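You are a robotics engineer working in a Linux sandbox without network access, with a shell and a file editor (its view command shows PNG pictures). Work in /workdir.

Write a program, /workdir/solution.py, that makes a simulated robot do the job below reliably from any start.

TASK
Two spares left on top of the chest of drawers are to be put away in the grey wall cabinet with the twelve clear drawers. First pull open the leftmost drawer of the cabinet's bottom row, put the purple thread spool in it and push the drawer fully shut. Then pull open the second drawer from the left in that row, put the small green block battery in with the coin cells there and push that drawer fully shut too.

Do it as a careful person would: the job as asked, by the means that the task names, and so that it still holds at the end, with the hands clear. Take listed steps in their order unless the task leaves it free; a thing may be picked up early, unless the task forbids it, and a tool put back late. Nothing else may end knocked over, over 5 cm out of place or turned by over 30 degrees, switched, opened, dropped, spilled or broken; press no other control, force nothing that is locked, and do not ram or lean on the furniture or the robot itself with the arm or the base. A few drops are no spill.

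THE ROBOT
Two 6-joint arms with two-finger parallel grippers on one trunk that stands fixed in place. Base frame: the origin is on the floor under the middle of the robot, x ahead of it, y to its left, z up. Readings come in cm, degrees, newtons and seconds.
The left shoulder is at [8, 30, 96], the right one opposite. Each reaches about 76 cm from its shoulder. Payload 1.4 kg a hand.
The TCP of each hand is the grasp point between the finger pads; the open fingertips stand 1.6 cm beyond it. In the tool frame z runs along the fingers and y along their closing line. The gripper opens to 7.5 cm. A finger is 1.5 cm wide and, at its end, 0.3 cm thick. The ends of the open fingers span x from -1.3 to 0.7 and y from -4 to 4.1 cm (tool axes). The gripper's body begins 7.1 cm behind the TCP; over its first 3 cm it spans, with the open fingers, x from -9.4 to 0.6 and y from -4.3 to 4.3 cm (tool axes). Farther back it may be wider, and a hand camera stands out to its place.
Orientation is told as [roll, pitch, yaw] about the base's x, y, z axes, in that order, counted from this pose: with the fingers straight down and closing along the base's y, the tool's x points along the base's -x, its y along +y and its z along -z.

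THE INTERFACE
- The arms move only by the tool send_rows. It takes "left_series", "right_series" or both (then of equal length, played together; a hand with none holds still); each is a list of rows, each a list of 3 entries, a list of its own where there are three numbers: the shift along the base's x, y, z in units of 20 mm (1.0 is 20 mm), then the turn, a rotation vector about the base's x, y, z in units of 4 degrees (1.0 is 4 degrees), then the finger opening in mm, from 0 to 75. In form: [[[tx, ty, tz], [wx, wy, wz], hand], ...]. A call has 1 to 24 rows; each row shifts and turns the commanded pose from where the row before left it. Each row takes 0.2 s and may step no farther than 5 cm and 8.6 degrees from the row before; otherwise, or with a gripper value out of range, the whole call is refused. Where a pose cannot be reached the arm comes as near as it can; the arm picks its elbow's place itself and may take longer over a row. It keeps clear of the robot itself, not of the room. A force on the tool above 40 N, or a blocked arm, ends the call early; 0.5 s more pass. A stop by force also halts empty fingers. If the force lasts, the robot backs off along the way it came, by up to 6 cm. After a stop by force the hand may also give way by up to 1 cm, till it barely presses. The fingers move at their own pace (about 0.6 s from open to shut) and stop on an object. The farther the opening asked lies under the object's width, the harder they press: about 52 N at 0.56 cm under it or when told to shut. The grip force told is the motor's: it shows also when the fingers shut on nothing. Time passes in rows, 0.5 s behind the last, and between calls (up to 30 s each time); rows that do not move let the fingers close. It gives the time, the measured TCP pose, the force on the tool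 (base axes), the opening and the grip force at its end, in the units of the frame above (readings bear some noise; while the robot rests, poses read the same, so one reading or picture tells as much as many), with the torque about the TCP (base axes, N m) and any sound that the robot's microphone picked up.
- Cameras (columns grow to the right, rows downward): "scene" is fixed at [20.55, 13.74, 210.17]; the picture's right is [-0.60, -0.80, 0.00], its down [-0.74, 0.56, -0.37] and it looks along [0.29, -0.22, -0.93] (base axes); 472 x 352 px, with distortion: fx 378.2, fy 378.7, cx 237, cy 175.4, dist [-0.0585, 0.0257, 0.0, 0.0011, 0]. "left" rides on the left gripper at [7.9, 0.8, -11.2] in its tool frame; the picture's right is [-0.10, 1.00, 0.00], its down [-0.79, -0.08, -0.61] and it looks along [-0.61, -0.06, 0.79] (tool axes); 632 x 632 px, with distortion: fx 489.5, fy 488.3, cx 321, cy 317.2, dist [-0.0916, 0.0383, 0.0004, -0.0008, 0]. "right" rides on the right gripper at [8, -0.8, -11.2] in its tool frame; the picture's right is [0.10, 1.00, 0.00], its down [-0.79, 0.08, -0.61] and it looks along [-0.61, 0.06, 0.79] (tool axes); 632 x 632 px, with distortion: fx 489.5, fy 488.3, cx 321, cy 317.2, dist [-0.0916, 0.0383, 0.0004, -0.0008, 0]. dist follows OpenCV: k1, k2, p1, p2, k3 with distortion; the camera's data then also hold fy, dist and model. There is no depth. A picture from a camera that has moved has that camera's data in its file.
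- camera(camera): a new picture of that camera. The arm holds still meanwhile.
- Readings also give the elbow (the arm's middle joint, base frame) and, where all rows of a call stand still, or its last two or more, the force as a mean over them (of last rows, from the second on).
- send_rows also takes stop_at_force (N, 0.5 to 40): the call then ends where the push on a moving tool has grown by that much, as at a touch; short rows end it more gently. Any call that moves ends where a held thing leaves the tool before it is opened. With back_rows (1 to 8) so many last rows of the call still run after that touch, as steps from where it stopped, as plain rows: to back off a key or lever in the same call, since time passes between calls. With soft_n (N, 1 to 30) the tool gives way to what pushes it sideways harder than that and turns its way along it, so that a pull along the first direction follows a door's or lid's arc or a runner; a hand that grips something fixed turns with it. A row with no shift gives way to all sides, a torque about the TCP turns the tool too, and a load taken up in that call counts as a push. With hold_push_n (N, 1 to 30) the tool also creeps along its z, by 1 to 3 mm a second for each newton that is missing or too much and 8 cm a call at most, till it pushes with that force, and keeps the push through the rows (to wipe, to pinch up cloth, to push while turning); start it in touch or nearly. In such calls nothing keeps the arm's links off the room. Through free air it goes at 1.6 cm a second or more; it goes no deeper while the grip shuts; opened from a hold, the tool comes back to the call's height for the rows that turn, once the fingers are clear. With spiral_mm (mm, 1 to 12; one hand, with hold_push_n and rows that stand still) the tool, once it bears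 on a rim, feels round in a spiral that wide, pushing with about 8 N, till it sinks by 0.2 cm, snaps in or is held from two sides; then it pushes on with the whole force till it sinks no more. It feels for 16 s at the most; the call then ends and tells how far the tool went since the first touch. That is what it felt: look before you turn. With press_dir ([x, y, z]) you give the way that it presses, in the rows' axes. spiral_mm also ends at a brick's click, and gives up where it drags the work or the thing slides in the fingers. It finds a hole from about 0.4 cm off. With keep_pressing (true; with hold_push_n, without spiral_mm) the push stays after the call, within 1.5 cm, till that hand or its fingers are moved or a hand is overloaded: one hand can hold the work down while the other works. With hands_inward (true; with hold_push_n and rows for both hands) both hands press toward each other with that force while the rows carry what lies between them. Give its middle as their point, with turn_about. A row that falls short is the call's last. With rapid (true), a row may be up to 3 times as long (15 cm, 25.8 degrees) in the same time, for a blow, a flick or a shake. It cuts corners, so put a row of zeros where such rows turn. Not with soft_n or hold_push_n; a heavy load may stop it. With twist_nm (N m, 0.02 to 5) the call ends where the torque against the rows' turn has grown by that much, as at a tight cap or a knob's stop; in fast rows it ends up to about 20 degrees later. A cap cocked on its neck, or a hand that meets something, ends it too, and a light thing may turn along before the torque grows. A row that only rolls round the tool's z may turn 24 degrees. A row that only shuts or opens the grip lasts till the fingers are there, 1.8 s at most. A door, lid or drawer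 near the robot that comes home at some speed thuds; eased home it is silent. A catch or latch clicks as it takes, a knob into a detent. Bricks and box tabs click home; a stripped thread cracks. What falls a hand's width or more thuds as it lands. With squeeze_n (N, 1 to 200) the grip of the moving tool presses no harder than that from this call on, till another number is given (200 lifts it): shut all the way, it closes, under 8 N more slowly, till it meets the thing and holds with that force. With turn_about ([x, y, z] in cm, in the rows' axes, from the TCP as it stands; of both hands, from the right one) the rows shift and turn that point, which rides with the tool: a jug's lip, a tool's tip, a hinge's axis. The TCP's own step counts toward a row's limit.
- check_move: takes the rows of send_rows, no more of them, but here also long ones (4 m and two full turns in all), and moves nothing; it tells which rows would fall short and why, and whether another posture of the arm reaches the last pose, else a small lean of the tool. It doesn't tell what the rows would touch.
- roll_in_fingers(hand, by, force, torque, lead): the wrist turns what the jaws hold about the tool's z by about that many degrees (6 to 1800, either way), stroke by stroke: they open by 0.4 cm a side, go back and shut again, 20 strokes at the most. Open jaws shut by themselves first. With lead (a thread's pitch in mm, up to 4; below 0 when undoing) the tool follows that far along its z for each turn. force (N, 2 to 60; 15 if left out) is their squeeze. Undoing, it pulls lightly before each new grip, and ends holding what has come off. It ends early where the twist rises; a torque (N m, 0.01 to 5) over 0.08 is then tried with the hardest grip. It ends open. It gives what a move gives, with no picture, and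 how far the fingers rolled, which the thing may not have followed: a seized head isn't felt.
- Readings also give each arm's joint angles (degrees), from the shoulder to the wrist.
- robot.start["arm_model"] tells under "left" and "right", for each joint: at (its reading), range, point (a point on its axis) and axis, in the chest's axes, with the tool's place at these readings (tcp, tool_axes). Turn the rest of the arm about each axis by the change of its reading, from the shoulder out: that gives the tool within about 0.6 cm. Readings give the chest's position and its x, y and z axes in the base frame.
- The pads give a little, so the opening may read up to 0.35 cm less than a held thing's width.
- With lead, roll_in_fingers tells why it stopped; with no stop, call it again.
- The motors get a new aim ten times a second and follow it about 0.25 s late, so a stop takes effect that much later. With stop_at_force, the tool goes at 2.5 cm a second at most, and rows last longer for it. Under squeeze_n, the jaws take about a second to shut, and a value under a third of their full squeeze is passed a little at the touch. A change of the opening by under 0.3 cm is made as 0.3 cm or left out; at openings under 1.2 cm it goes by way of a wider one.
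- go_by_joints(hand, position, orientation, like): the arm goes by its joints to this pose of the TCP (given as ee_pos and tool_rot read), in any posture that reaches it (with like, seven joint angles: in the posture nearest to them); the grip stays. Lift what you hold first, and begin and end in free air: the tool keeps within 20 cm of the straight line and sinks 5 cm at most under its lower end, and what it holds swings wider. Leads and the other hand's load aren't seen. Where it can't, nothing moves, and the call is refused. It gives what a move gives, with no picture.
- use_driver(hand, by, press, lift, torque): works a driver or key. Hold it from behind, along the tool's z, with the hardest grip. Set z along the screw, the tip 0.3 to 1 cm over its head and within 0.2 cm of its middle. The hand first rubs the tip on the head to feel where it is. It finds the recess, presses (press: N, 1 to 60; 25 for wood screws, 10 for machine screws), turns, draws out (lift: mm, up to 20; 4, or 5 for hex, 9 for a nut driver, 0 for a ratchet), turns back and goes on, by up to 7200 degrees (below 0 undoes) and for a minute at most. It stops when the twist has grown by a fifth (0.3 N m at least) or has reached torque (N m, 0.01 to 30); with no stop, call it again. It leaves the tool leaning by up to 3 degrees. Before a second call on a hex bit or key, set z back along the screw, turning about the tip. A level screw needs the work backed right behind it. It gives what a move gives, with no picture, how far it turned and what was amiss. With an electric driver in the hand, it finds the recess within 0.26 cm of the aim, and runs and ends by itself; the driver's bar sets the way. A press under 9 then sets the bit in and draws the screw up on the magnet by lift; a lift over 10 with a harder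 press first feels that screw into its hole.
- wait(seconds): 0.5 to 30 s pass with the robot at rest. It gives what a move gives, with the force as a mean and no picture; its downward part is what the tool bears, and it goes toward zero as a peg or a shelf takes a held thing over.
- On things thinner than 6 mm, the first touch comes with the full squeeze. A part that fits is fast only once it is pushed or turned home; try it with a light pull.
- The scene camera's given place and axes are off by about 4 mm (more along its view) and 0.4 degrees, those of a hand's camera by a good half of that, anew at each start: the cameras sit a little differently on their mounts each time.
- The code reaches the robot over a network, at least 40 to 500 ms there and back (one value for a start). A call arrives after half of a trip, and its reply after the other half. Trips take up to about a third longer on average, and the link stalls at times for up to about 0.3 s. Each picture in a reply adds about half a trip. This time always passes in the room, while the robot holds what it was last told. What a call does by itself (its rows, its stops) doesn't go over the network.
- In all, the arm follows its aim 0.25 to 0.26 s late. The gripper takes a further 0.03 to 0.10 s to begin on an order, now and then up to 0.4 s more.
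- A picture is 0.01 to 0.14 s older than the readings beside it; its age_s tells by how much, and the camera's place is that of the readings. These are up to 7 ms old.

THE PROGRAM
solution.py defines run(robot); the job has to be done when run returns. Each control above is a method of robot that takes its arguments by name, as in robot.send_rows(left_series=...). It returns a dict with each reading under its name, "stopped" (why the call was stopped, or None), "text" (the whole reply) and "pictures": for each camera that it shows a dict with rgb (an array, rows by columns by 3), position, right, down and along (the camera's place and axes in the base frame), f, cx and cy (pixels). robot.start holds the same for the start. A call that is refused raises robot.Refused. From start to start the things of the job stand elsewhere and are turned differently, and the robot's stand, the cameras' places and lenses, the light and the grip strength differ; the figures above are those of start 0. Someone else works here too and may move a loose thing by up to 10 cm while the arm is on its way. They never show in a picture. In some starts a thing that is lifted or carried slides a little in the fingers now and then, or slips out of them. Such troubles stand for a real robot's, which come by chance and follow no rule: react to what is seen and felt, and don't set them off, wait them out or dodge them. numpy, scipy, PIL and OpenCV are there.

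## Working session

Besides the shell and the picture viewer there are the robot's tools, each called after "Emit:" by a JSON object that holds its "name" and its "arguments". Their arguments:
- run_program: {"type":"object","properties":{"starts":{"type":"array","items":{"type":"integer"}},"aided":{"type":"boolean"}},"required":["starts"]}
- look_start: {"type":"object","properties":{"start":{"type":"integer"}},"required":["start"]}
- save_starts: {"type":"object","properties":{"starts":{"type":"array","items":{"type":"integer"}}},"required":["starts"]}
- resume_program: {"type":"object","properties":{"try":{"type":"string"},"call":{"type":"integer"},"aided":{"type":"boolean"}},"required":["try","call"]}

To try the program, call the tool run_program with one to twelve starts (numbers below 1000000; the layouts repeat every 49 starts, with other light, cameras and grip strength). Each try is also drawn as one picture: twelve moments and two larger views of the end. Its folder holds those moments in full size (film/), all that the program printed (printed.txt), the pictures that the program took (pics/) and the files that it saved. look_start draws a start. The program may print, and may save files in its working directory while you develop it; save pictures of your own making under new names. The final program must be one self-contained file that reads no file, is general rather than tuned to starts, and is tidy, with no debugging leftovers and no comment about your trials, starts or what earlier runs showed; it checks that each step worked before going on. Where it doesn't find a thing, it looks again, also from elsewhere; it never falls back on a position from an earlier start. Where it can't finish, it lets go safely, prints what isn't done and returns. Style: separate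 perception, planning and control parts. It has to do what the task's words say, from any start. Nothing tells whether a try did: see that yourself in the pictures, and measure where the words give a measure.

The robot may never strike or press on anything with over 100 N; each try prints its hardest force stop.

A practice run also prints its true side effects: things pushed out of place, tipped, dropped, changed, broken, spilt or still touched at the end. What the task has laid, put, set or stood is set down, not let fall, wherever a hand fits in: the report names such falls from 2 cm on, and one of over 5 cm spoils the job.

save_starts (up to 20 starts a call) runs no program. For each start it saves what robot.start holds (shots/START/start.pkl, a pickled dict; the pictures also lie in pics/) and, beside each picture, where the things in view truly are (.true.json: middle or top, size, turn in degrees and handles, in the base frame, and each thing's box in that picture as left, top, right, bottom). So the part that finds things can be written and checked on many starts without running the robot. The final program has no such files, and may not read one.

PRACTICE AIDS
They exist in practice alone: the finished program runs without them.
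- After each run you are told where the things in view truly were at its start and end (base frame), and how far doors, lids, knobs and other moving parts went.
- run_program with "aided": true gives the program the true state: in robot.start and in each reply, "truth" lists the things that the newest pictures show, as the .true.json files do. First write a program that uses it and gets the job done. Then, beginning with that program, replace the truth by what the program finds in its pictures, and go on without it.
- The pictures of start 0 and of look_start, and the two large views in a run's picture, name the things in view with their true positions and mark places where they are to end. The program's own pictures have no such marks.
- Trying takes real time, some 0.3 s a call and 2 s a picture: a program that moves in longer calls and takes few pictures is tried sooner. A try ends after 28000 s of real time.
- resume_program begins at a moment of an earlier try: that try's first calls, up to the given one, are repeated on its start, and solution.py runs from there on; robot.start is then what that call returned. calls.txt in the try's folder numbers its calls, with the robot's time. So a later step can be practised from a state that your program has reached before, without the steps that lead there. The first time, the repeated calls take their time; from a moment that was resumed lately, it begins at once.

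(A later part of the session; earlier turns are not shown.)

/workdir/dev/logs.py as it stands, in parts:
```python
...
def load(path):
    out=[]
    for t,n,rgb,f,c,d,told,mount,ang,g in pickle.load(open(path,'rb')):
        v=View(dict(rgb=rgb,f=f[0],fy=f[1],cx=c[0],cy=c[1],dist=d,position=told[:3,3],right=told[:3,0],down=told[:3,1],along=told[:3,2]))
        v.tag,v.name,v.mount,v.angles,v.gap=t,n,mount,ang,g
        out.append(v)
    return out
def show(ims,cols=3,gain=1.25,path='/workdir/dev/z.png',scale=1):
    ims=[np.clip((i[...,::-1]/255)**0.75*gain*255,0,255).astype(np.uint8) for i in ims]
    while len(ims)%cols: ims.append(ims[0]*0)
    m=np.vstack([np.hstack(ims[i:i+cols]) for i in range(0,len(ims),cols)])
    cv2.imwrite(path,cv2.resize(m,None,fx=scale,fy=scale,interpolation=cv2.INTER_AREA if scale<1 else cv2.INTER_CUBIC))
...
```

```bash
cd /workdir && cat dev/e2.py dev/t2.py dev/t3.py dev/lib0.py dev/tab.py; python dev/tab.py; ls runs/005_start0 runs/007_start0; cat shots/0/pics/000_scene.true.json | head -c 5000
```

```text
import pickle
np.set_printoptions(precision=2,suppress=True,linewidth=200)
LOG=[]
def run(robot):
    try: run2(robot)
    finally: pickle.dump([(t,n,v.rgb,v.focal,v.centre,v.dist,v.told,v.mount,v.angles,g) for t,n,v,g in LOG],open('log.pkl','wb'))
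def run2(robot):
    T={t['name']:t for t in robot.start['truth']}
    h=np.array(T['bottom left parts cabinet drawer']['handles'][0])
    C=pose(h+[0.8,4.85,-5.33])
    A={n:Arm(robot,n) for n in('left','right')}
    def see(a,tag,fix=True):
        v=a.look(); LOG.append((tag,a.name,v,a.gap))
        f=CabinetFit(v,inverse(C)@v.pose,4,1.5,4)
        t=C@f.camera@inverse(v.mount)
        print(len(LOG)-1,tag,a.name,f.count,round(f.share,2),f.lines,'tcp-h',t[:3,3]-h,'dip',np.degrees(np.arcsin(-t[2,2])).round(1),'err',t[:3,3]-a.told[:3,3],turn_of(t[:3,:3]@a.told[:3,:3].T),'vs est',t[:3,3]-a.tool[:3,3])
        if fix and f.sound(): a.rest=inverse(a.kin.forward(a.angles)[0])@t
    def st(a,tag): print('   ',tag,'cmd-told',a.command[:3,3]-a.told[:3,3],'tool-h',a.tool[:3,3]-h,'F',a.force,'gap',a.gap,a.angles.round(0))
    for n,sg in(('right',-1),('left',1)):
        a=A[n]
        a.line(shifted(a.tool,[-3,0,10]),2.5)
        for p,d,hd,r in [([28,sg*24,118],10,-sg*25,0),([36,sg*12,116],25,-sg*20,0),([44,sg*4,121],25,-sg*28,0),([38,sg*10,112],40,-sg*25,0),([45,sg*4,118],0,-sg*10,-sg*60),([45,sg*8,118],0,-sg*30,sg*60),([28,sg*24,118],10,-sg*25,0)]:
            a.swing([a.angles_for(pose(p,aim(d,hd,r)))]); see(a,'cal',False)
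        if n=='right': a.swing([a.angles_for(pose([25,-35,115],aim(20,0)))])
    a=A['left'];R=aim(0,-10,90)
    a.opening=3.0
    a.swing([a.angles_for(pose(h+[-8,1,0],R))]); see(a,'pre')
    t=pose(h+[-4,0.5,0],R);a.line(t);st(a,'line');a.settle(t);st(a,'settled');see(a,'pre2')
    t=pose(h+[-1.2,0,0],R);a.line(t,0.7);st(a,'line');a.settle(t);st(a,'settled');see(a,'at')
    a.grip(0);st(a,'grip');see(a,'gripped')
    for i in range(7):
        s=a.play(line_of_poses(a.command,shifted(a.command,[-2,0,0]),0.5,5));st(a,f'pull {s}')
        if i in(2,5,6): see(a,'pull',False)
    a.grip(3);st(a,'open');see(a,'opened')
    a.line(shifted(a.tool,[-5,1,0]));see(a,'back')
    b=A['right']; b.swing([b.angles_for(pose(h+[-18,-20,2],aim(25,55)))]); see(b,'side')
    for dx in(2.0,3.5,5.5):
        R=aim(23-1.5*(dx-2),-25)
        p=h+[1.15-12.5+dx,0,7]
        a.opening=2.8
        a.swing([a.angles_for(pose(p+[-8,4,0],R))]);a.line(pose(p,R));see(a,'over');a.settle(pose(p,R));st(a,'over')
        for i in range(12):
            s=a.play([shifted(a.command,[0,0,-0.5])]);st(a,f'down {s}')
            if a.told[2,3]-a.command[2,3]>1.3 or s:break
        see(a,'touch');see(b,'side');a.line(pose(p,R))
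    robot.camera(camera='scene')
import pickle,time
exec(open('src/a_geometry.py').read());exec(open('src/b_cabinet.py').read())
s=pickle.load(open('shots/0/start.pkl','rb'))
L=pickle.load(open('runs/004_start0/log.pkl','rb'))
tool=pose(s['left_ee_pos'],Rotation.from_euler('xyz',s['left_tool_rot'],degrees=True).as_matrix()@FINGERS_DOWN)
v=View(s['pictures']['left']); v.pose=inverse(tool)@v.pose; print(v.pose.round(3))
for n,o,c,sg in [('tipL',(286,394),(473,377),-1),('tipR',(676,360),(482,376),1),('kinkR',(748,438),(517,458),1),('kinkL',(232,466),(437,460),-1),('notchL',(155,677),(450,660),-1),('notchR',(812,635),(499,657),1),('plate',(497,737),(180,745),1),('baseL',(118,730),(450,722),-1)]:
    f=lambda P:np.concatenate([v.project(P)*1.5-c,v.project(P+[0,sg*3.75,0])*1.5-o])
    r=least_squares(f,[0,0,0]);print(n,r.x.round(2),r.fun.round(1))
for n,u in [('backL_end',(304,435)),('backL_base',(303,815)),('backR',(666,400)),('backR2',(705,708))]:
    d=v.rays(np.array(u)/1.5);y=3.75*np.sign(u[0]-480);print(n,(v.pose[:3,3]+d*(y-v.pose[1,3])/d[1]).round(2))
C=pose([64.8,6.45,113.1])
out=[]
for i,(tag,c,r) in enumerate(L):
    if c=='scene':continue
    v=View(r['pictures'][c]); t=time.time()
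    f=CabinetFit(v,inverse(C)@v.pose,4,1.5,4)
    T=C@f.camera
    print(i,f.count,round(f.share,2),round(f.score,1),f.lines,'rot',turn_of(T[:3,:3]@v.pose[:3,:3].T).round(2),'d',(T[:3,3]-v.pose[:3,3]).round(2),np.sqrt(np.diag(f.spread)).round(2),round(time.time()-t,2))
    ys,zs=np.meshgrid(np.arange(2,-22,-1/30),np.arange(21,-2,-1/30))
    m=v.project(np.stack([0*ys,ys,zs],-1),f.camera).astype(np.float32)
    im=np.clip(cv2.remap(v.rgb[...,::-1],m[...,0],m[...,1],cv2.INTER_CUBIC)*1.5,0,255).astype(np.uint8)
    for M,A,B,w in zip(BAR_MIDDLES,BAR_ALONG,BAR_ACROSS,BAR_WIDTHS):
        for sg in(-1,1):
            p=M+sg*B*w/2;cv2.circle(im,(round((2-p[1])*30),round((21-p[2])*30)),1,(0,0,255),-1)
    out.append(im[:,:630])
cv2.imwrite('dev/z.png',np.vstack([np.hstack([out[1],out[3],out[4]]),np.hstack([out[6],out[8],out[10]])]))
import time
for f in('src/a_geometry.py','src/b_cabinet.py','src/c_items.py','src/e_control.py','dev/logs.py'): exec(open(f).read())
L=load('runs/007_start0/log.pkl');out=[]
for i,v in enumerate(L):
    if v.tag in('cab','side'): continue
    v.free=gripper_mask(v,v.told@inverse(v.mount),v.gap)
    for sh in(Spool(),Battery()):
        t=time.time();f=find_spare(v,sh,86)
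        if f: 
            print(i,v.tag,v.name,sh.name,round(f.score,2),round(f.seen,2),f.pose[:3,3],f.pose[:3,2],np.degrees(np.arctan2(f.pose[1,0],f.pose[0,0])).round(),round(time.time()-t,2))
            if f.score>.4: out.append(draw(v,sh,f.pose))
show(out,4,scale=0.65)
import numpy as np, cv2, pickle
from scipy.spatial.transform import Rotation as Rot
R0=np.diag([-1.,1.,-1.])
def rpy2R(a): return Rot.from_euler('xyz',a,degrees=True).as_matrix()@R0
def R2rpy(R): return Rot.from_matrix(R@R0).as_euler('xyz',degrees=True)
def aim(dip,yaw=0,roll=0):
    "fingers point dip degrees under the level, heading yaw, rolled about themselves"
    return (Rot.from_euler('z',yaw,degrees=True)*Rot.from_euler('y',dip-90,degrees=True)).as_matrix()@R0@Rot.from_euler('z',roll,degrees=True).as_matrix()
class X:
    def __init__(s,robot):
        s.r=robot; s.last=robot.start; s.log=[]
        s.cmd={h:(np.array(s.last[h+'_ee_pos']),rpy2R(s.last[h+'_tool_rot'])) for h in('left','right')}
        s.gap={'left':75,'right':75}
    def show(s,h,tag=''):
        r=s.last; p,R=s.cmd[h]
        e=Rot.from_matrix(rpy2R(r[h+'_tool_rot'])@R.T).as_rotvec(degrees=True)
        print(tag,h,'t',r['t'],'pos',r[h+'_ee_pos'],'err',(r[h+'_ee_pos']-p).round(2),e.round(1),'F',r[h+'_ft_force'],'gap',r[h+'_finger_gap'],r[h+'_grasp_force'],'q',r[h+'_joint angles'],r['stopped'],list(r.get('pictures',{})))
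    def go(s,h,p=None,R=None,gap=None,step=2.5,turn=6,hold=0,tag='',**kw):
        p0,Ra=s.cmd[h]
        p=p0 if p is None else np.array(p,float); R=Ra if R is None else R
        if gap is not None: s.gap[h]=gap
        w=Rot.from_matrix(R@Ra.T).as_rotvec(degrees=True)
        n=int(max(1,np.ceil(np.linalg.norm(p-p0)/step),np.ceil(np.linalg.norm(w)/turn)))
        rows=[[((p-p0)/n/2).tolist(),(w/n/4).tolist(),s.gap[h]]]*n+[[[0,0,0],[0,0,0],s.gap[h]]]*hold
        for i in range(0,len(rows),24):
            s.last=s.r.send_rows(**{h+'_series':rows[i:i+24]},**kw)
            if s.last['stopped']: print(s.last['text']); break
        s.cmd[h]=(p,R); s.show(h,tag); return s.last
    def pic(s,c,tag=''):
        r=s.r.camera(camera=c); s.log.append((tag,c,r)); print('pic',len(s.log)-1,c,tag); return r
    def save(s): pickle.dump(s.log,open('log.pkl','wb'))
import json,pickle
names=set()
for s in range(40):
    T=json.load(open(f'shots/{s}/pics/000_scene.true.json'))['things']
    st=pickle.load(open(f'shots/{s}/start.pkl','rb'))
    d={t['name']:t for t in T}
    names|=set(d)
    g=lambda n:d.get(n,{})
    a=g('bottom left parts cabinet drawer');b=g('bottom second parts cabinet drawer');sp=g('thread spool');ba=g('block battery')
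    print(s,'H1',a.get('handles'),a.get('axis'),a.get('shut_open'),'H2',b.get('handles'),'sp',sp.get('centre'),sp.get('size'),sp.get('tilt'),'bat',ba.get('centre'),ba.get('size'),ba.get('yaw'),ba.get('tilt'))
    print('     L',st['left_ee_pos'],'R',st['right_ee_pos'],'chest',st['chest position'],'cam',st['pictures']['scene']['position'],st['pictures']['scene']['f'],st['pictures']['scene']['rgb'].shape)
print(names)
0 H1 [[64.0, 1.6, 118.6]] [-1.0, 0.0, 0.0] [0.0, 12.5] H2 [[64.0, -8.1, 118.6]] sp [47.6, 16.8, 88.1] [2.8, 2.8, 4.3] 0 bat [37.7, -6.1, 88.4] [2.6, 1.8, 4.8] 68.0 0
     L [39.74, 30.2, 88.56] R [30.7, -30.18, 88.45] chest [0.01, -0.0, 96.0] cam [ 20.55  13.74 210.17] 378.2 (352, 472, 3)
1 H1 [[64.0, 1.6, 118.6]] [-1.0, 0.0, 0.0] [0.0, 12.5] H2 [[64.0, -8.1, 118.6]] sp [49.7, 21.8, 88.1] [2.8, 2.8, 4.3] 0 bat [43.2, -3.7, 88.4] [2.6, 1.8, 4.8] 54.0 0
     L [39.86, 29.76, 88.59] R [30.87, -29.83, 88.49] chest [0.0, -0.01, 95.99] cam [ 25.81   7.63 212.33] 422.0 (352, 472, 3)
2 H1 [[64.0, -3.4, 118.6]] [-1.0, 0.0, 0.0] [0.0, 12.5] H2 [[64.0, -13.1, 118.6]] sp [44.8, 1.3, 88.1] [2.8, 2.8, 4.3] 0 bat [39.7, -9.3, 88.4] [2.6, 1.8, 4.8] 178.0 0
     L [39.82, 30.06, 88.57] R [30.52, -30.06, 88.42] chest [-0.0, 0.01, 96.0] cam [ -4.21  69.37 215.46] 398.9 (352, 472, 3)
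3 H1 [[64.0, 1.6, 118.6]] [-1.0, 0.0, 0.0] [0.0, 12.5] H2 [[64.0, -8.1, 118.6]] sp [56.6, 2.9, 88.1] [2.8, 2.8, 4.3] 0 bat [49.2, -0.2, 88.4] [2.6, 1.8, 4.8] 16.0 0
     L [39.62, 29.72, 88.8] R [30.71, -30.01, 88.44] chest [-0.01, 0.0, 96.01] cam [ 16.25  53.01 191.31] 297.3 (352, 472, 3)
4 H1 [[59.0, -3.4, 118.6]] [-1.0, 0.0, 0.0] [0.0, 12.5] H2 [[59.0, -13.1, 118.6]] sp [37.1, 15.6, 88.1] [2.8, 2.8, 4.3] 0 bat [35.4, -9.8, 88.4] [2.6, 1.8, 4.8] 6.0 0
     L [39.83, 30.03, 88.79] R [49.86, -30.27, 88.78] chest [-0.01, 0.0, 96.01] cam [ -3.91 -51.03 174.88] 330.1 (352, 472, 3)
5 H1 [[64.0, 6.5, 118.6]] [-1.0, 0.0, 0.0] [0.0, 12.5] H2 [[64.0, -3.2, 118.6]] sp [41.3, 17.7, 88.1] [2.8, 2.8, 4.3] 0 bat [41.4, 3.2, 88.4] [2.6, 1.8, 4.8] 152.0 0
     L [39.65, 29.73, 88.47] R [30.68, -29.99, 88.46] chest [0.01, -0.01, 96.0] cam [ 17.98 -44.57 198.  ] 440.1 (352, 472, 3)
6 H1 [[64.0, 1.6, 118.6]] [-1.0, 0.0, 0.0] [0.0, 12.5] H2 [[64.0, -8.1, 118.6]] sp [46.4, 17.6, 88.1] [2.8, 2.8, 4.3] 0 bat [49.3, -5.5, 88.4] [2.6, 1.8, 4.8] 18.0 0
     L [39.72, 29.92, 88.63] R [37.86, -40.92, 88.57] chest [0.01, 0.0, 96.02] cam [ 16.99 -48.61 198.97] 440.1 (352, 472, 3)
7 H1 [[64.0, 1.6, 118.6]] [-1.0, 0.0, 0.0] [0.0, 12.5] H2 [[64.0, -8.1, 118.6]] sp [45.4, 15.6, 88.1] [2.8, 2.8, 4.3] 0 bat [47.6, -1.2, 88.4] [2.6, 1.8, 4.8] -2.0 0
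     L [39.67, 30.08, 88.58] R [37.69, -41.05, 88.6] chest [0.0, 0.01, 96.0] cam [ 11.7   96.11 193.27] 382.6 (352, 472, 3)
8 H1 [[64.0, 11.6, 118.6]] [-1.0, 0.0, 0.0] [0.0, 12.5] H2 [[64.0, 1.9, 118.6]] sp [52.7, 27.3, 88.1] [2.8, 2.8, 4.3] 0 bat [38.9, 8.7, 88.4] [2.6, 1.8, 4.8] 141.0 0
     L [39.4, 30.07, 89.1] R [39.74, -29.74, 88.53] chest [-0.01, -0.01, 96.01] cam [ 43.09  63.09 187.67] 329.7 (352, 472, 3)
9 H1 [[64.0, 1.6, 118.6]] [-1.0, 0.0, 0.0] [0.0, 12.5] H2 [[64.0, -8.1, 118.6]] sp [45.7, 19.4, 88.1] [2.8, 2.8, 4.3] 0 bat [46.7, -4.5, 88.4] [2.6, 1.8, 4.8] -26.0 0
     L [39.84, 29.75, 88.91] R [37.78, -40.88, 88.69] chest [-0.03, -0.0, 96.01] cam [ 23.55  40.94 200.06] 356.8 (352, 472, 3)
10 H1 [[64.0, 1.6, 118.6]] [-1.0, 0.0, 0.0] [0.0, 12.5] H2 [[64.0, -8.1, 118.6]] sp [40.9, 4.1, 88.1] [2.8, 2.8, 4.3] 0 bat [45.3, -3.5, 88.4] [2.6, 1.8, 4.8] 56.0 0
     L [39.9, 30.14, 88.75] R [37.82, -41.02, 88.6] chest [-0.0, -0.02, 95.98] cam [ 38.18  64.45 185.84] 393.3 (352, 472, 3)
11 H1 [[64.0, 11.6, 118.6]] [-1.0, 0.0, 0.0] [0.0, 12.5] H2 [[64.0, 1.9, 118.6]] sp [50.0, 8.9, 88.1] [2.8, 2.8, 4.3] 0 bat [39.6, 3.7, 88.4] [2.6, 1.8, 4.8] 105.0 0
     L [39.71, 30.22, 88.6] R [39.5, -29.94, 88.56] chest [0.0, 0.0, 96.02] cam [ 25.    57.78 187.37] 303.9 (352, 472, 3)
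12 H1 [[59.0, 1.6, 118.6]] [-1.0, 0.0, 0.0] [0.0, 12.5] H2 [[59.0, -8.1, 118.6]] sp [45.8, -1.1, 88.1] [2.8, 2.8, 4.3] 0 bat [40.7, -5.1, 88.4] [2.6, 1.8, 4.8] 52.0 0
     L [39.77, 29.96, 88.55] R [29.19, -37.81, 88.42] chest [-0.02, 0.0, 95.98] cam [ 13.48 -49.88 198.83] 295.8 (352, 472, 3)
13 H1 [[64.0, -3.4, 118.6]] [-1.0, 0.0, 0.0] [0.0, 12.5] H2 [[64.0, -13.1, 118.6]] sp [44.6, -2.3, 88.1] [2.8, 2.8, 4.3] 0 bat [49.5, -11.5, 88.4] [2.6, 1.8, 4.8] -108.0 0
     L [39.71, 30.05, 88.84] R [49.78, -29.96, 88.76] chest [-0.01, 0.0, 95.98] cam [ -1.97 -57.47 219.94] 440.1 (352, 472, 3)
14 H1 [[59.0, -3.4, 118.6]] [-1.0, 0.0, 0.0] [0.0, 12.5] H2 [[59.0, -13.1, 118.6]] sp [44.4, 12.4, 88.1] [2.8, 2.8, 4.3] 0 bat [38.9, -9.8, 88.4] [2.6, 1.8, 4.8] 15.0 0
     L [39.77, 30.1, 88.9] R [49.74, -30.02, 88.83] chest [0.01, -0.0, 96.0] cam [ 15.64  42.27 194.4 ] 351.9 (352, 472, 3)
15 H1 [[64.0, 11.6, 118.6]] [-1.0, 0.0, 0.0] [0.0, 12.5] H2 [[64.0, 1.9, 118.6]] sp [48.9, 19.7, 88.1] [2.8, 2.8, 4.3] 0 bat [38.9, 7.7, 88.4] [2.6, 1.8, 4.8] 12.0 0
     L [39.7, 30.05, 88.59] R [39.74, -29.87, 88.51] chest [0.0, -0.0, 95.99] cam [ 48.97  -7.58 213.16] 440.1 (352, 472, 3)
16 H1 [[64.0, 6.5, 118.6]] [-1.0, 0.0, 0.0] [0.0, 12.5] H2 [[64.0, -3.2, 118.6]] sp [48.0, 23.3, 88.1] [2.8, 2.8, 4.3] 0 bat [41.1, 1.9, 88.4] [2.6, 1.8, 4.8] -11.0 0
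     L [39.8, 30.05, 88.63] R [39.73, -29.96, 88.51] chest [-0.01, 0.01, 96.0] cam [ 26.6   -3.67 209.42] 437.7 (352, 472, 3)
17 H1 [[64.0, 1.6, 118.6]] [-1.0, 0.0, 0.0] [0.0, 12.5] H2 [[64.0, -8.1, 118.6]] sp [42.1, 14.0, 88.1] [2.8, 2.8, 4.3] 0 bat [46.6, -6.4, 88.4] [2.6, 1.8, 4.8] 175.0 0
     L [39.75, 29.96, 88.56] R [30.7, -29.92, 88.43] chest [-0.0, -0.0, 96.0] cam [ 31.63 110.55 187.07] 440.1 (352, 472, 3)
18 H1 [[64.0, 11.6, 118.6]] [-1.0, 0.0, 0.0] [0.0, 12.5] H2 [[64.0, 1.9, 118.6]] sp [48.6, 18.0, 88.1] [2.8, 2.8, 4.3] 0 bat [38.0, 6.9, 88.4] [2.6, 1.8, 4.8] -158.0 0
     L [39.71, 30.08, 88.65] R [39.87, -30.0, 88.53] chest [-0.0, 0.0, 96.01] cam [  0.96  40.18 185.21] 349.3 (352, 472, 3)
19 H1 [[64.0, 11.6, 118.6]] [-1.0, 0.0, 0.0] [0.0, 12.5] H2 [[64.0, 1.9, 118.6]] sp [48.6, 20.6, 88.1] [2.8, 2.8, 4.3] 0 bat [36.7, 9.0, 88.4] [2.6, 1.8, 4.8] -97.0 0
     L [39.85, 30.09, 88.65] R [39.46, -30.01, 88.58] chest [-0.01, 0.0, 96.0] cam [ 10.12  33.47 195.4 ] 375.9 (352, 472, 3)
20 H1 [[64.0, 1.6, 118.6]] [-1.0, 0.0, 0.0] [0.0, 12.5] H2 [[64.0, -8.1, 118.6]] sp [45.7, 23.2, 88.1] [2.8, 2.8, 4.3] 0 bat [44.7, -1.2, 88.4] [2.6, 1.8, 4.8] -86.0 0
     L [39.81, 29.98, 88.55] R [30.69, -30.07, 88.42] chest [-0.01, 0.01, 96.0] cam [ 16.53 -42.7  198.41] 440.1 (352, 472, 3)
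21 H1 [[64.0, 11.6, 118.6]] [-1.0, 0.0, 0.0] [0.0, 12.5] H2 [[64.0, 1.9, 118.6]] sp [42.1, 11.0, 88.1] [2.8, 2.8, 4.3] 0 bat [36.8, 8.7, 88.4] [2.6, 1.8, 4.8] -117.0 0
     L [39.69, 30.09, 88.59] R [39.74, -30.01, 88.52] chest [0.01, -0.0, 96.01] cam [ 24.05  -2.92 208.65] 439.4 (352, 472, 3)
22 H1 [[64.0, 1.6, 118.6]] [-1.0, 0.0, 0.0] [0.0, 12.5] H2 [[64.0, -8.1, 118.6]] sp [43.8, 12.1, 88.1] [2.8, 2.8, 4.3] 0 bat [46.3, -0.5, 88.4] [2.6, 1.8, 4.8] -82.0 0
     L [39.8, 29.92, 88.49] R [30.27, -29.98, 88.41] chest [-0.01, -0.01, 96.0] cam [ 40.75  55.82 198.15] 401.2 (352, 472, 3)
23 H1 [[64.0, 1.6, 118.6]] [-1.0, 0.0, 0.0] [0.0, 12.5] H2 [[64.0, -8.1, 118.6]] sp [50.6, 17.9, 88.1] [2.8, 2.8, 4.3] 0 bat [40.5, -4.7, 88.4] [2.6, 1.8, 4.8] -62.0 0
     L [39.65, 29.73, 88.48] R [37.84, -40.95, 88.5] chest [-0.01, 0.01, 96.0] cam [ 14.42  49.26 189.94] 290.0 (352, 472, 3)
24 H1 [[64.0, 1.6, 118.6]] [-1.0, 0.0, 0.0] [0.0, 12.5] H2 [[64.0, -8.1, 118.6]] sp [47.6, 12.5, 88.1] [2.8, 2.8, 4.3] 0 bat [49.6, -3.3, 88.4] [2.6, 1.8, 4.8] 21.0 0
     L [39.88, 30.29, 88.39] R [30.66, -30.26, 88.41] chest [0.0, 0.0, 96.0] cam [ 67.04  77.31 176.48] 372.2 (352, 472, 3)
25 H1 [[64.0, 1.6, 118.6]] [-1.0, 0.0, 0.0] [0.0, 12.5] H2 [[64.0, -8.1, 118.6]] sp [45.7, -1.8, 88.1] [2.8, 2.8, 4.3] 0 bat [40.4, -1.9, 88.4] [2.6, 1.8, 4.8] -137.0 0
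     L [39.29, 29.94, 89.13] R [37.83, -40.84, 88.56] chest [-0.02, -0.02, 96.0] cam [ 50.87  60.64 191.24] 440.1 (352, 472, 3)
26 H1 [[64.0, 1.6, 118.6]] [-1.0, 0.0, 0.0] [0.0, 12.5] H2 [[64.0, -8.1, 118.6]] sp [56.8, -2.5, 88.1] [2.8, 2.8, 4.3] 0 bat [40.1, -5.0, 88.4] [2.6, 1.8, 4.8] 33.0 0
     L [39.79, 29.78, 88.63] R [30.39, -29.8, 88.48] chest [-0.0, -0.02, 96.0] cam [ 18.23  58.64 187.9 ] 293.2 (352, 472, 3)
27 H1 [[64.0, 11.6, 118.6]] [-1.0, 0.0, 0.0] [0.0, 12.5] H2 [[64.0, 1.9, 118.6]] sp [47.7, 17.5, 88.1] [2.8, 2.8, 4.3] 0 bat [38.1, 9.0, 88.4] [2.6, 1.8, 4.8] -22.0 0
     L [39.44, 30.12, 88.74] R [39.92, -29.88, 88.5] chest [-0.01, -0.02, 96.01] cam [ -0.23  93.26 188.67] 393.2 (352, 472, 3)
28 H1 [[64.0, 6.5, 118.6]] [-1.0, 0.0, 0.0] [0.0, 12.5] H2 [[64.0, -3.2, 118.6]] sp [49.2, 19.6, 88.1] [2.8, 2.8, 4.3] 0 bat [47.9, 3.0, 88.4] [2.6, 1.8, 4.8] 1.0 0
     L [39.62, 29.84, 88.78] R [30.76, -29.91, 88.44] chest [-0.0, 0.0, 96.0] cam [ 20.16 -10.82 210.19] 361.4 (352, 472, 3)
29 H1 [[64.0, 11.6, 118.6]] [-1.0, 0.0, 0.0] [0.0, 12.5] H2 [[64.0, 1.9, 118.6]] sp [47.9, 7.2, 88.1] [2.8, 2.8, 4.3] 0 bat [37.3, 7.1, 88.4] [2.6, 1.8, 4.8] 33.0 0
     L [39.5, 29.78, 89.1] R [30.33, -30.13, 88.43] chest [0.01, 0.01, 96.0] cam [ 39.61  -8.86 215.77] 440.1 (352, 472, 3)
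30 H1 [[64.0, 1.6, 118.6]] [-1.0, 0.0, 0.0] [0.0, 12.5] H2 [[64.0, -8.1, 118.6]] sp [57.4, 0.0, 88.1] [2.8, 2.8, 4.3] 0 bat [45.5, -1.6, 88.4] [2.6, 1.8, 4.8] -40.0 0
     L [40.0, 29.89, 88.54] R [30.67, -29.85, 88.44] chest [-0.01, 0.01, 96.01] cam [ 18.11  50.3  194.42] 302.6 (352, 472, 3)
31 H1 [[64.0, 1.6, 118.6]] [-1.0, 0.0, 0.0] [0.0, 12.5] H2 [[64.0, -8.1, 118.6]] sp [38.0, 6.7, 88.1] [2.8, 2.8, 4.3] 0 bat [46.6, -3.7, 88.4] [2.6, 1.8, 4.8] -30.0 0
     L [39.37, 29.83, 88.92] R [37.76, -40.93, 88.51] chest [-0.0, -0.0, 96.01] cam [ 15.55  55.69 185.06] 282.6 (352, 472, 3)
32 H1 [[64.0, 1.6, 118.6]] [-1.0, 0.0, 0.0] [0.0, 12.5] H2 [[64.0, -8.1, 118.6]] sp [37.2, 8.6, 88.1] [2.8, 2.8, 4.3] 0 bat [47.6, -0.1, 88.4] [2.6, 1.8, 4.8] -102.0 0
     L [39.32, 29.77, 89.03] R [37.84, -40.82, 88.5] chest [-0.01, -0.0, 96.0] cam [ 36.76  82.37 217.27] 440.1 (352, 472, 3)
33 H1 [[59.0, -3.4, 118.6]] [-1.0, 0.0, 0.0] [0.0, 12.5] H2 [[59.0, -13.1, 118.6]] sp [46.3, 6.8, 88.1] [2.8, 2.8, 4.3] 0 bat [36.3, -9.6, 88.4] [2.6, 1.8, 4.8] -40.0 0
     L [39.72, 30.1, 89.14] R [49.97, -30.0, 89.08] chest [0.0, -0.01, 95.99] cam [ 16.24  53.35 186.73] 275.8 (352, 472, 3)
34 H1 [[64.0, 1.6, 118.6]] [-1.0, 0.0, 0.0] [0.0, 12.5] H2 [[64.0, -8.1, 118.6]] sp [44.9, 5.8, 88.1] [2.8, 2.8, 4.3] 0 bat [40.3, -4.3, 88.4] [2.6, 1.8, 4.8] -143.0 0
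     L [39.83, 29.74, 88.52] R [30.27, -30.04, 88.42] chest [0.0, -0.01, 96.01] cam [ 17.94  59.06 187.51] 292.7 (352, 472, 3)
35 H1 [[59.0, 6.5, 118.6]] [-1.0, 0.0, 0.0] [0.0, 12.5] H2 [[59.0, -3.2, 118.6]] sp [53.4, 7.6, 88.1] [2.8, 2.8, 4.3] 0 bat [41.4, 3.2, 88.4] [2.6, 1.8, 4.8] -133.0 0
     L [39.76, 30.15, 88.62] R [39.76, -29.87, 88.53] chest [-0.0, -0.02, 96.0] cam [ 16.02  60.84 180.58] 285.0 (352, 472, 3)
36 H1 [[64.0, 1.6, 118.6]] [-1.0, 0.0, 0.0] [0.0, 12.5] H2 [[64.0, -8.1, 118.6]] sp [37.8, 18.2, 88.1] [2.8, 2.8, 4.3] 0 bat [42.4, -4.5, 88.4] [2.6, 1.8, 4.8] 162.0 0
     L [39.91, 29.72, 88.51] R [30.68, -30.3, 88.45] chest [0.01, -0.0, 95.99] cam [ -6.16 114.54 232.35] 440.1 (352, 472, 3)
37 H1 [[64.0, 1.6, 118.6]] [-1.0, 0.0, 0.0] [0.0, 12.5] H2 [[64.0, -8.1, 118.6]] sp [51.0, 6.6, 88.1] [2.8, 2.8, 4.3] 0 bat [37.1, -6.2, 88.4] [2.6, 1.8, 4.8] -93.0 0
     L [39.81, 29.87, 88.52] R [30.54, -29.87, 88.41] chest [-0.03, 0.01, 96.01] cam [ 51.7   77.18 177.57] 385.9 (352, 472, 3)
38 H1 [[64.0, 1.6, 118.6]] [-1.0, 0.0, 0.0] [0.0, 12.5] H2 [[64.0, -8.1, 118.6]] sp [37.0, 13.1, 88.1] [2.8, 2.8, 4.3] 0 bat [38.7, -6.3, 88.4] [2.6, 1.8, 4.8] 117.0 0
     L [39.61, 29.93, 88.53] R [29.33, -37.86, 88.47] chest [-0.01, -0.0, 96.01] cam [ 33.3  139.24 217.24] 440.1 (352, 472, 3)
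39 H1 [[64.0, 1.6, 118.6]] [-1.0, 0.0, 0.0] [0.0, 12.5] H2 [[64.0, -8.1, 118.6]] sp [41.6, 14.6, 88.1] [2.8, 2.8, 4.3] 0 bat [44.5, -0.5, 88.4] [2.6, 1.8, 4.8] -179.0 0
     L [39.81, 29.74, 88.53] R [30.68, -30.25, 88.42] chest [-0.01, -0.0, 95.99] cam [ 19.49  96.2  202.39] 401.3 (352, 472, 3)
{'measuring jug', 'middle third parts cabinet drawer', 'bottom left parts cabinet drawer inside', 'sensor cover', 'bath start button', 'ultrasonic bath plug', 'bottom second parts cabinet drawer', 'ultrasonic bath', 'lid', 'top chest drawer', 'socket block switch', 'bottom second parts cabinet drawer inside', 'bottom right parts cabinet drawer', 'thread spool', 'bottom third parts cabinet drawer', 'used battery box', 'block battery', 'ultrasonic bath cord', 'middle right parts cabinet drawer', 'flux remover bottle trigger', 'ultrasonic bath lid', 'bottom left parts cabinet drawer', 'mug', 'flux remover bottle', 'water bottle', 'steel parts dish'}
runs/005_start0:
calls.txt
film
film.png
log.pkl
pics
printed.txt
solution.py

runs/007_start0:
calls.txt
film
film.png
log.pkl
pics
printed.txt
solution.py
{"time_s": 0.0, "things": [{"name": "bottom left parts cabinet drawer", "centre": [72.3, 1.6, 117.0], "handles": [[64.0, 1.6, 118.6]], "moves": "slides", "axis": [-1.0, 0.0, 0.0], "now": 0.0, "shut_open": [0.0, 12.5], "box": [158, 136, 190, 166]}, {"name": "thread spool", "centre": [47.6, 16.8, 88.1], "size": [2.8, 2.8, 4.3], "yaw": -54.0, "tilt": 0, "foot_top_z": [86.0, 90.3], "box": [175, 251, 186, 262]}, {"name": "bottom second parts cabinet drawer", "centre": [72.3, -8.1, 117.0], "handles": [[64.0, -8.1, 118.6]], "moves": "slides", "axis": [-1.0, 0.0, 0.0], "now": 0.0, "shut_open": [0.0, 12.5], "box": [189, 116, 218, 147]}, {"name": "block battery", "centre": [37.7, -6.1, 88.4],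 "size": [2.6, 1.8, 4.8], "yaw": 68.0, "tilt": 0, "foot_top_z": [86.0, 90.8], "box": [250, 233, 260, 243]}, {"name": "used battery box", "centre": [45.8, -22.5, 90.0], "size": [14.0, 11.0, 8.0], "yaw": -84.0, "tilt": 0, "foot_top_z": [86.0, 94.0], "box": [253, 160, 307, 217]}, {"name": "steel parts dish", "centre": [53.8, -43.5, 88.1], "size": [15.0, 14.6, 4.2], "yaw": -90.0, "tilt": 0, "foot_top_z": [86.0, 90.2], "box": [288, 120, 331, 158]}, {"name": "socket block switch", "centre": [44.5, 55.5, 78.8], "handles": [[44.5, 55.5, 78.9]], "moves": "slides", "axis": [0.0, -1.0, 0.0], "now": 0.0, "shut_open": [0.0, 1.2], "box": [89, 337, 95, 344]}, {"name": "flux remover bottle", "centre": [60.8, 12.0, 97.2], "size": [9.9, 5.2, 22.5], "yaw": -70.0, "tilt": 0, "foot_top_z": [86.0, 108.5], "box": [146, 185, 182, 226]}, {"name": "top chest drawer", "centre": [51.4, -13.0, 69.1], "handles": [[33.2, -13.0, 72.3]], "moves": "slides", "axis": [-1.0, 0.0, 0.0], "now": 0.0, "shut_open": [0.0, 34.3], "box": [182, 202, 317, 304]}, {"name": "measuring jug", "centre": [63.0, 57.0, 82.2], "size": [17.3, 12.0, 14.5], "yaw": 30.0, "tilt": 0, "foot_top_z": [75.0, 89.5], "handles": [[70.0, 61.0, 83.0]], "box": [26, 275, 84, 316]}, {"name": "water bottle", "centre": [65.8, -5.0, 96.6], "size": [6.4, 6.4, 21.3], "yaw": -90.0, "tilt": 0, "foot_top_z": [86.0, 107.3], "box": [190, 155, 212, 186]}]}
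```

View /workdir/start0/pics/000_scene.png

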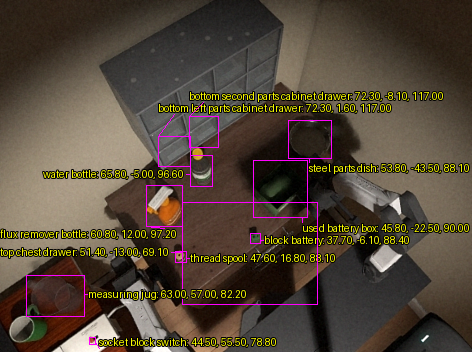

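```bash
cd /workdir && cat > dev/env.py <<'E'
import time,glob,os,sys,json
for f in sorted(glob.glob('/workdir/src/[a-e]*.py'))+['/workdir/dev/logs.py']: exec(compile(open(f).read(),f,'exec'))
E
python - <<'E'
exec(open('dev/env.py').read())
L=load('runs/007_start0/log.pkl')
print([(i,v.tag,v.name) for i,v in enumerate(L)])
show([v.rgb[::-1,::-1] for v in L[:12]],4,scale=0.75)
E
cat runs/005_start0/printed.txt | head -60
```

```text
[(0, 'cab', 'right'), (1, 'survey', 'right'), (2, 'cab', 'left'), (3, 'survey', 'left'), (4, 'far', 'left'), (5, 'near', 'left'), (6, 'at', 'left'), (7, 'side', 'right'), (8, 'far', 'right'), (9, 'near', 'right'), (10, 'at', 'right')]
0 cal right 76 0.99 (5, 4) tcp-h [-37.09 -25.41  -0.98] dip 9.8 err [-0.99  0.21 -0.21] [ 1.46 -0.13  0.45] vs est [-0.98  0.21 -0.2 ]
1 cal right 36 1.0 (3, 3) tcp-h [-28.86 -13.73  -3.23] dip 26.3 err [-0.73  0.01 -0.24] [ 0.95  1.08 -0.17] vs est [-0.72  0.01 -0.24]
2 cal right 24 1.09 (3, 3) tcp-h [-20.87  -5.78   2.17] dip 25.1 err [-0.67 -0.03 -0.37] [ 0.84  1.   -0.1 ] vs est [-0.67 -0.03 -0.37]
3 cal right 10 1.0 (2, 2) tcp-h [-25.98 -11.38  -7.02] dip 39.7 err [-0.28 -0.01 -0.44] [1.54 0.81 0.19] vs est [-0.27 -0.01 -0.44]
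4 cal right 43 1.0 (4, 4) tcp-h [-19.22  -5.59  -1.62] dip 1.2 err [-0.41 -0.02 -0.6 ] [0.39 0.53 0.98] vs est [-0.41 -0.02 -0.59]
5 cal right 26 1.04 (2, 4) tcp-h [-19.03  -9.32  -1.03] dip -0.3 err [-0.22  0.22 -0.47] [0.91 0.38 0.8 ] vs est [-0.22  0.21 -0.47]
6 cal right 77 0.99 (5, 4) tcp-h [-36.79 -25.5   -0.84] dip 9.4 err [-1.03  0.18 -0.16] [ 1.4  -0.11  0.51] vs est [-1.02  0.18 -0.16]
7 cal left 76 0.92 (4, 4) tcp-h [-36.77  22.34  -0.53] dip 9.7 err [-0.76 -0.14  0.1 ] [ 2.41 -1.88 -1.59] vs est [-0.76 -0.14  0.1 ]
8 cal left 47 0.96 (3, 3) tcp-h [-28.47  10.66  -3.32] dip 25.7 err [-0.24  0.08 -0.29] [ 2.77 -0.66 -2.54] vs est [-0.24  0.07 -0.29]
9 cal left 51 0.96 (4, 3) tcp-h [-20.45   2.34   2.33] dip 25.2 err [-0.24 -0.01 -0.27] [ 2.69 -0.89 -2.83] vs est [-0.23 -0.01 -0.27]
10 cal left 20 1.05 (2, 2) tcp-h [-26.11   8.12  -6.68] dip 40.3 err [-0.34 -0.07 -0.14] [ 1.93 -0.26 -3.06] vs est [-0.34 -0.07 -0.14]
11 cal left 33 1.0 (3, 4) tcp-h [-18.84   2.33  -1.66] dip 0.8 err [-0.06 -0.02 -0.71] [ 4.11 -0.78 -0.99] vs est [-0.06 -0.03 -0.71]
12 cal left 61 0.91 (4, 4) tcp-h [-19.2    5.8   -0.81] dip 0.6 err [-0.3  -0.43 -0.14] [ 3.58 -1.42 -1.55] vs est [-0.3  -0.43 -0.14]
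13 cal left 76 0.9 (4, 4) tcp-h [-36.86  22.26  -0.44] dip 9.3 err [-0.8  -0.16  0.07] [ 2.43 -1.96 -1.56] vs est [-0.8  -0.16  0.07]
14 pre left 21 1.0 (3, 3) tcp-h [-7.77  0.97  0.02] dip 1.2 err [ 0.2  -0.27 -0.09] [ 4.38 -0.11 -1.81] vs est [ 0.2  -0.27 -0.09]
    line cmd-told [ 0.2   0.06 -0.47] tool-h [-4.2   0.43  0.47] F [-7.8  6.  -3.3] gap 3.0 [ 39.  28.  77. -16. 121. -86.]
    settled cmd-told [ 0.31  0.1  -0.58] tool-h [-4.05  0.51  0.07] F [-2.7  1.9 -0.5] gap 3.0 [ 39.  28.  77. -15. 121. -86.]
15 pre2 left 12 1.0 (3, 3) tcp-h [-4.11  0.32  0.06] dip 0.3 err [ 0.15 -0.46 -0.08] [ 4.55  0.08 -2.02] vs est [-0.06 -0.19 -0.01]
    line cmd-told [ 0.4   0.08 -0.52] tool-h [-1.6  -0.09  0.53] F [-2.9  1.  -1.4] gap 3.0 [ 38.  34.  67. -13. 120. -86.]
    settled cmd-told [ 0.3   0.15 -0.71] tool-h [-1.18 -0.06  0.09] F [ 1.6 -0.9  1.2] gap 3.0 [ 37.  35.  67. -12. 119. -86.]
16 at left 10 1.0 (2, 2) tcp-h [-1.18 -0.07  0.03] dip -0.1 err [ 0.15 -0.47 -0.14] [ 4.34  0.12 -2.54] vs est [ 0.   -0.01 -0.06]
    grip cmd-told [ 0.3   0.14 -0.79] tool-h [-1.18 -0.05  0.17] F [-0.3 -1.4  1.2] gap 0.27 [ 37.  35.  67. -13. 119. -86.]
17 gripped left 12 1.0 (2, 2) tcp-h [-1.16 -0.06  0.1 ] dip -0.9 err [ 0.17 -0.47 -0.15] [ 4.13 -0.44 -2.23] vs est [ 0.02 -0.01 -0.07]
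    pull None cmd-told [-0.13  0.28 -0.82] tool-h [-2.73 -0.2   0.13] F [ 5.7 -3.6  3.7] gap 0.27 [ 38.  32.  72. -16. 120. -87.]
    pull None cmd-told [-0.17  0.28 -0.77] tool-h [-4.69 -0.2   0.08] F [ 5.6 -4.8  3.8] gap 0.27 [ 40.  28.  78. -18. 121. -87.]
    pull None cmd-told [-0.16  0.24 -0.76] tool-h [-6.7  -0.16  0.07] F [ 5.2 -4.5  3.3] gap 0.27 [ 41.  24.  83. -19. 123. -87.]
18 pull left 21 0.91 (4, 3) tcp-h [-6.62 -0.05  0.1 ] dip -1.1 err [ 0.25 -0.36 -0.12] [ 4.54 -0.31 -1.74] vs est [0.09 0.11 0.03]
    pull None cmd-told [-0.11  0.26 -0.72] tool-h [-8.75 -0.18  0.03] F [ 5.3 -4.9  3.5] gap 0.27 [ 43.  21.  88. -21. 125. -87.]
    pull None cmd-told [-0.19  0.27 -0.7 ] tool-h [-10.68  -0.19   0.01] F [ 4.1 -3.7  3.9] gap 0.27 [ 45.  18.  92. -22. 126. -87.]
    pull None cmd-told [-0.25  0.24 -0.72] tool-h [-12.62  -0.16   0.03] F [ 6.1 -6.1  4.4] gap 0.27 [ 47.  15.  96. -22. 128. -87.]
19 pull left 31 0.79 (3, 4) tcp-h [-12.48  -0.05   0.09] dip -1.0 err [ 0.3  -0.36 -0.09] [ 4.5  -0.49 -1.72] vs est [0.14 0.11 0.06]
    pull None cmd-told [-0.99  0.24 -0.72] tool-h [-13.88  -0.16   0.03] F [14.3 -8.7  5.7] gap 0.27 [ 48.  13.  99. -24. 129. -87.]
20 pull left 32 0.78 (3, 4) tcp-h [-13.66  -0.05   0.07] dip -1.7 err [ 0.38 -0.36 -0.11] [ 4.57 -0.53 -1.65] vs est [0.22 0.11 0.04]
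    open cmd-told [-0.22  0.33 -0.14] tool-h [-14.65  -0.25  -0.55] F [ 3.3 -3.4  0.3] gap 2.96 [ 49.  12. 100. -22. 130. -86.]
21 opened left 29 0.76 (4, 4) tcp-h [-14.57  -0.17  -0.62] dip -0.5 err [ 0.24 -0.39 -0.22] [ 4.46 -0.71 -1.56] vs est [ 0.08  0.08 -0.06]
22 back left 41 0.84 (3, 4) tcp-h [-19.37   0.71  -0.93] dip 0.3 err [ 0.21 -0.4  -0.1 ] [ 4.38 -0.55 -1.62] vs est [-0.02 -0.01  0.13]
23 side right 33 0.97 (3, 3) tcp-h [-18.85 -20.35   1.94] dip 24.3 err [-0.66 -0.13 -0.08] [ 1.57  1.1  -0.83] vs est [-0.65 -0.13 -0.08]
Traceback (most recent call last):
  File "solution.py", line 438, in run
    try: run2(robot)
         ~~~~^^^^^^^
  File "solution.py", line 474, in run2
    a.swing([a.angles_for(pose(p+[-8,4,0],R))]);a.line(pose(p,R));see(a,'over');a.settle(pose(p,R));st(a,'over')
                                                ~~~~~~^^^^^^^^^^^
  File "solution.py", line 391, in line
    return self.play(line_of_poses(self.command, self.told_for(tool), step, 5.0), hold, **options)
                                                 ~~~~~~~~~~~~~^^^^^^
  File "solution.py", line 367, in told_for
    return self.kin.forward(self.angles_for(tool))[0]
                            ~~~~~~~~~~~~~~~^^^^^^
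  File "solution.py", line 363, in angles_for
    raise Trouble(f"a pose is out of the {self.name} arm's reach")
<run_path>.Trouble: a pose is out of the left arm's reach
```

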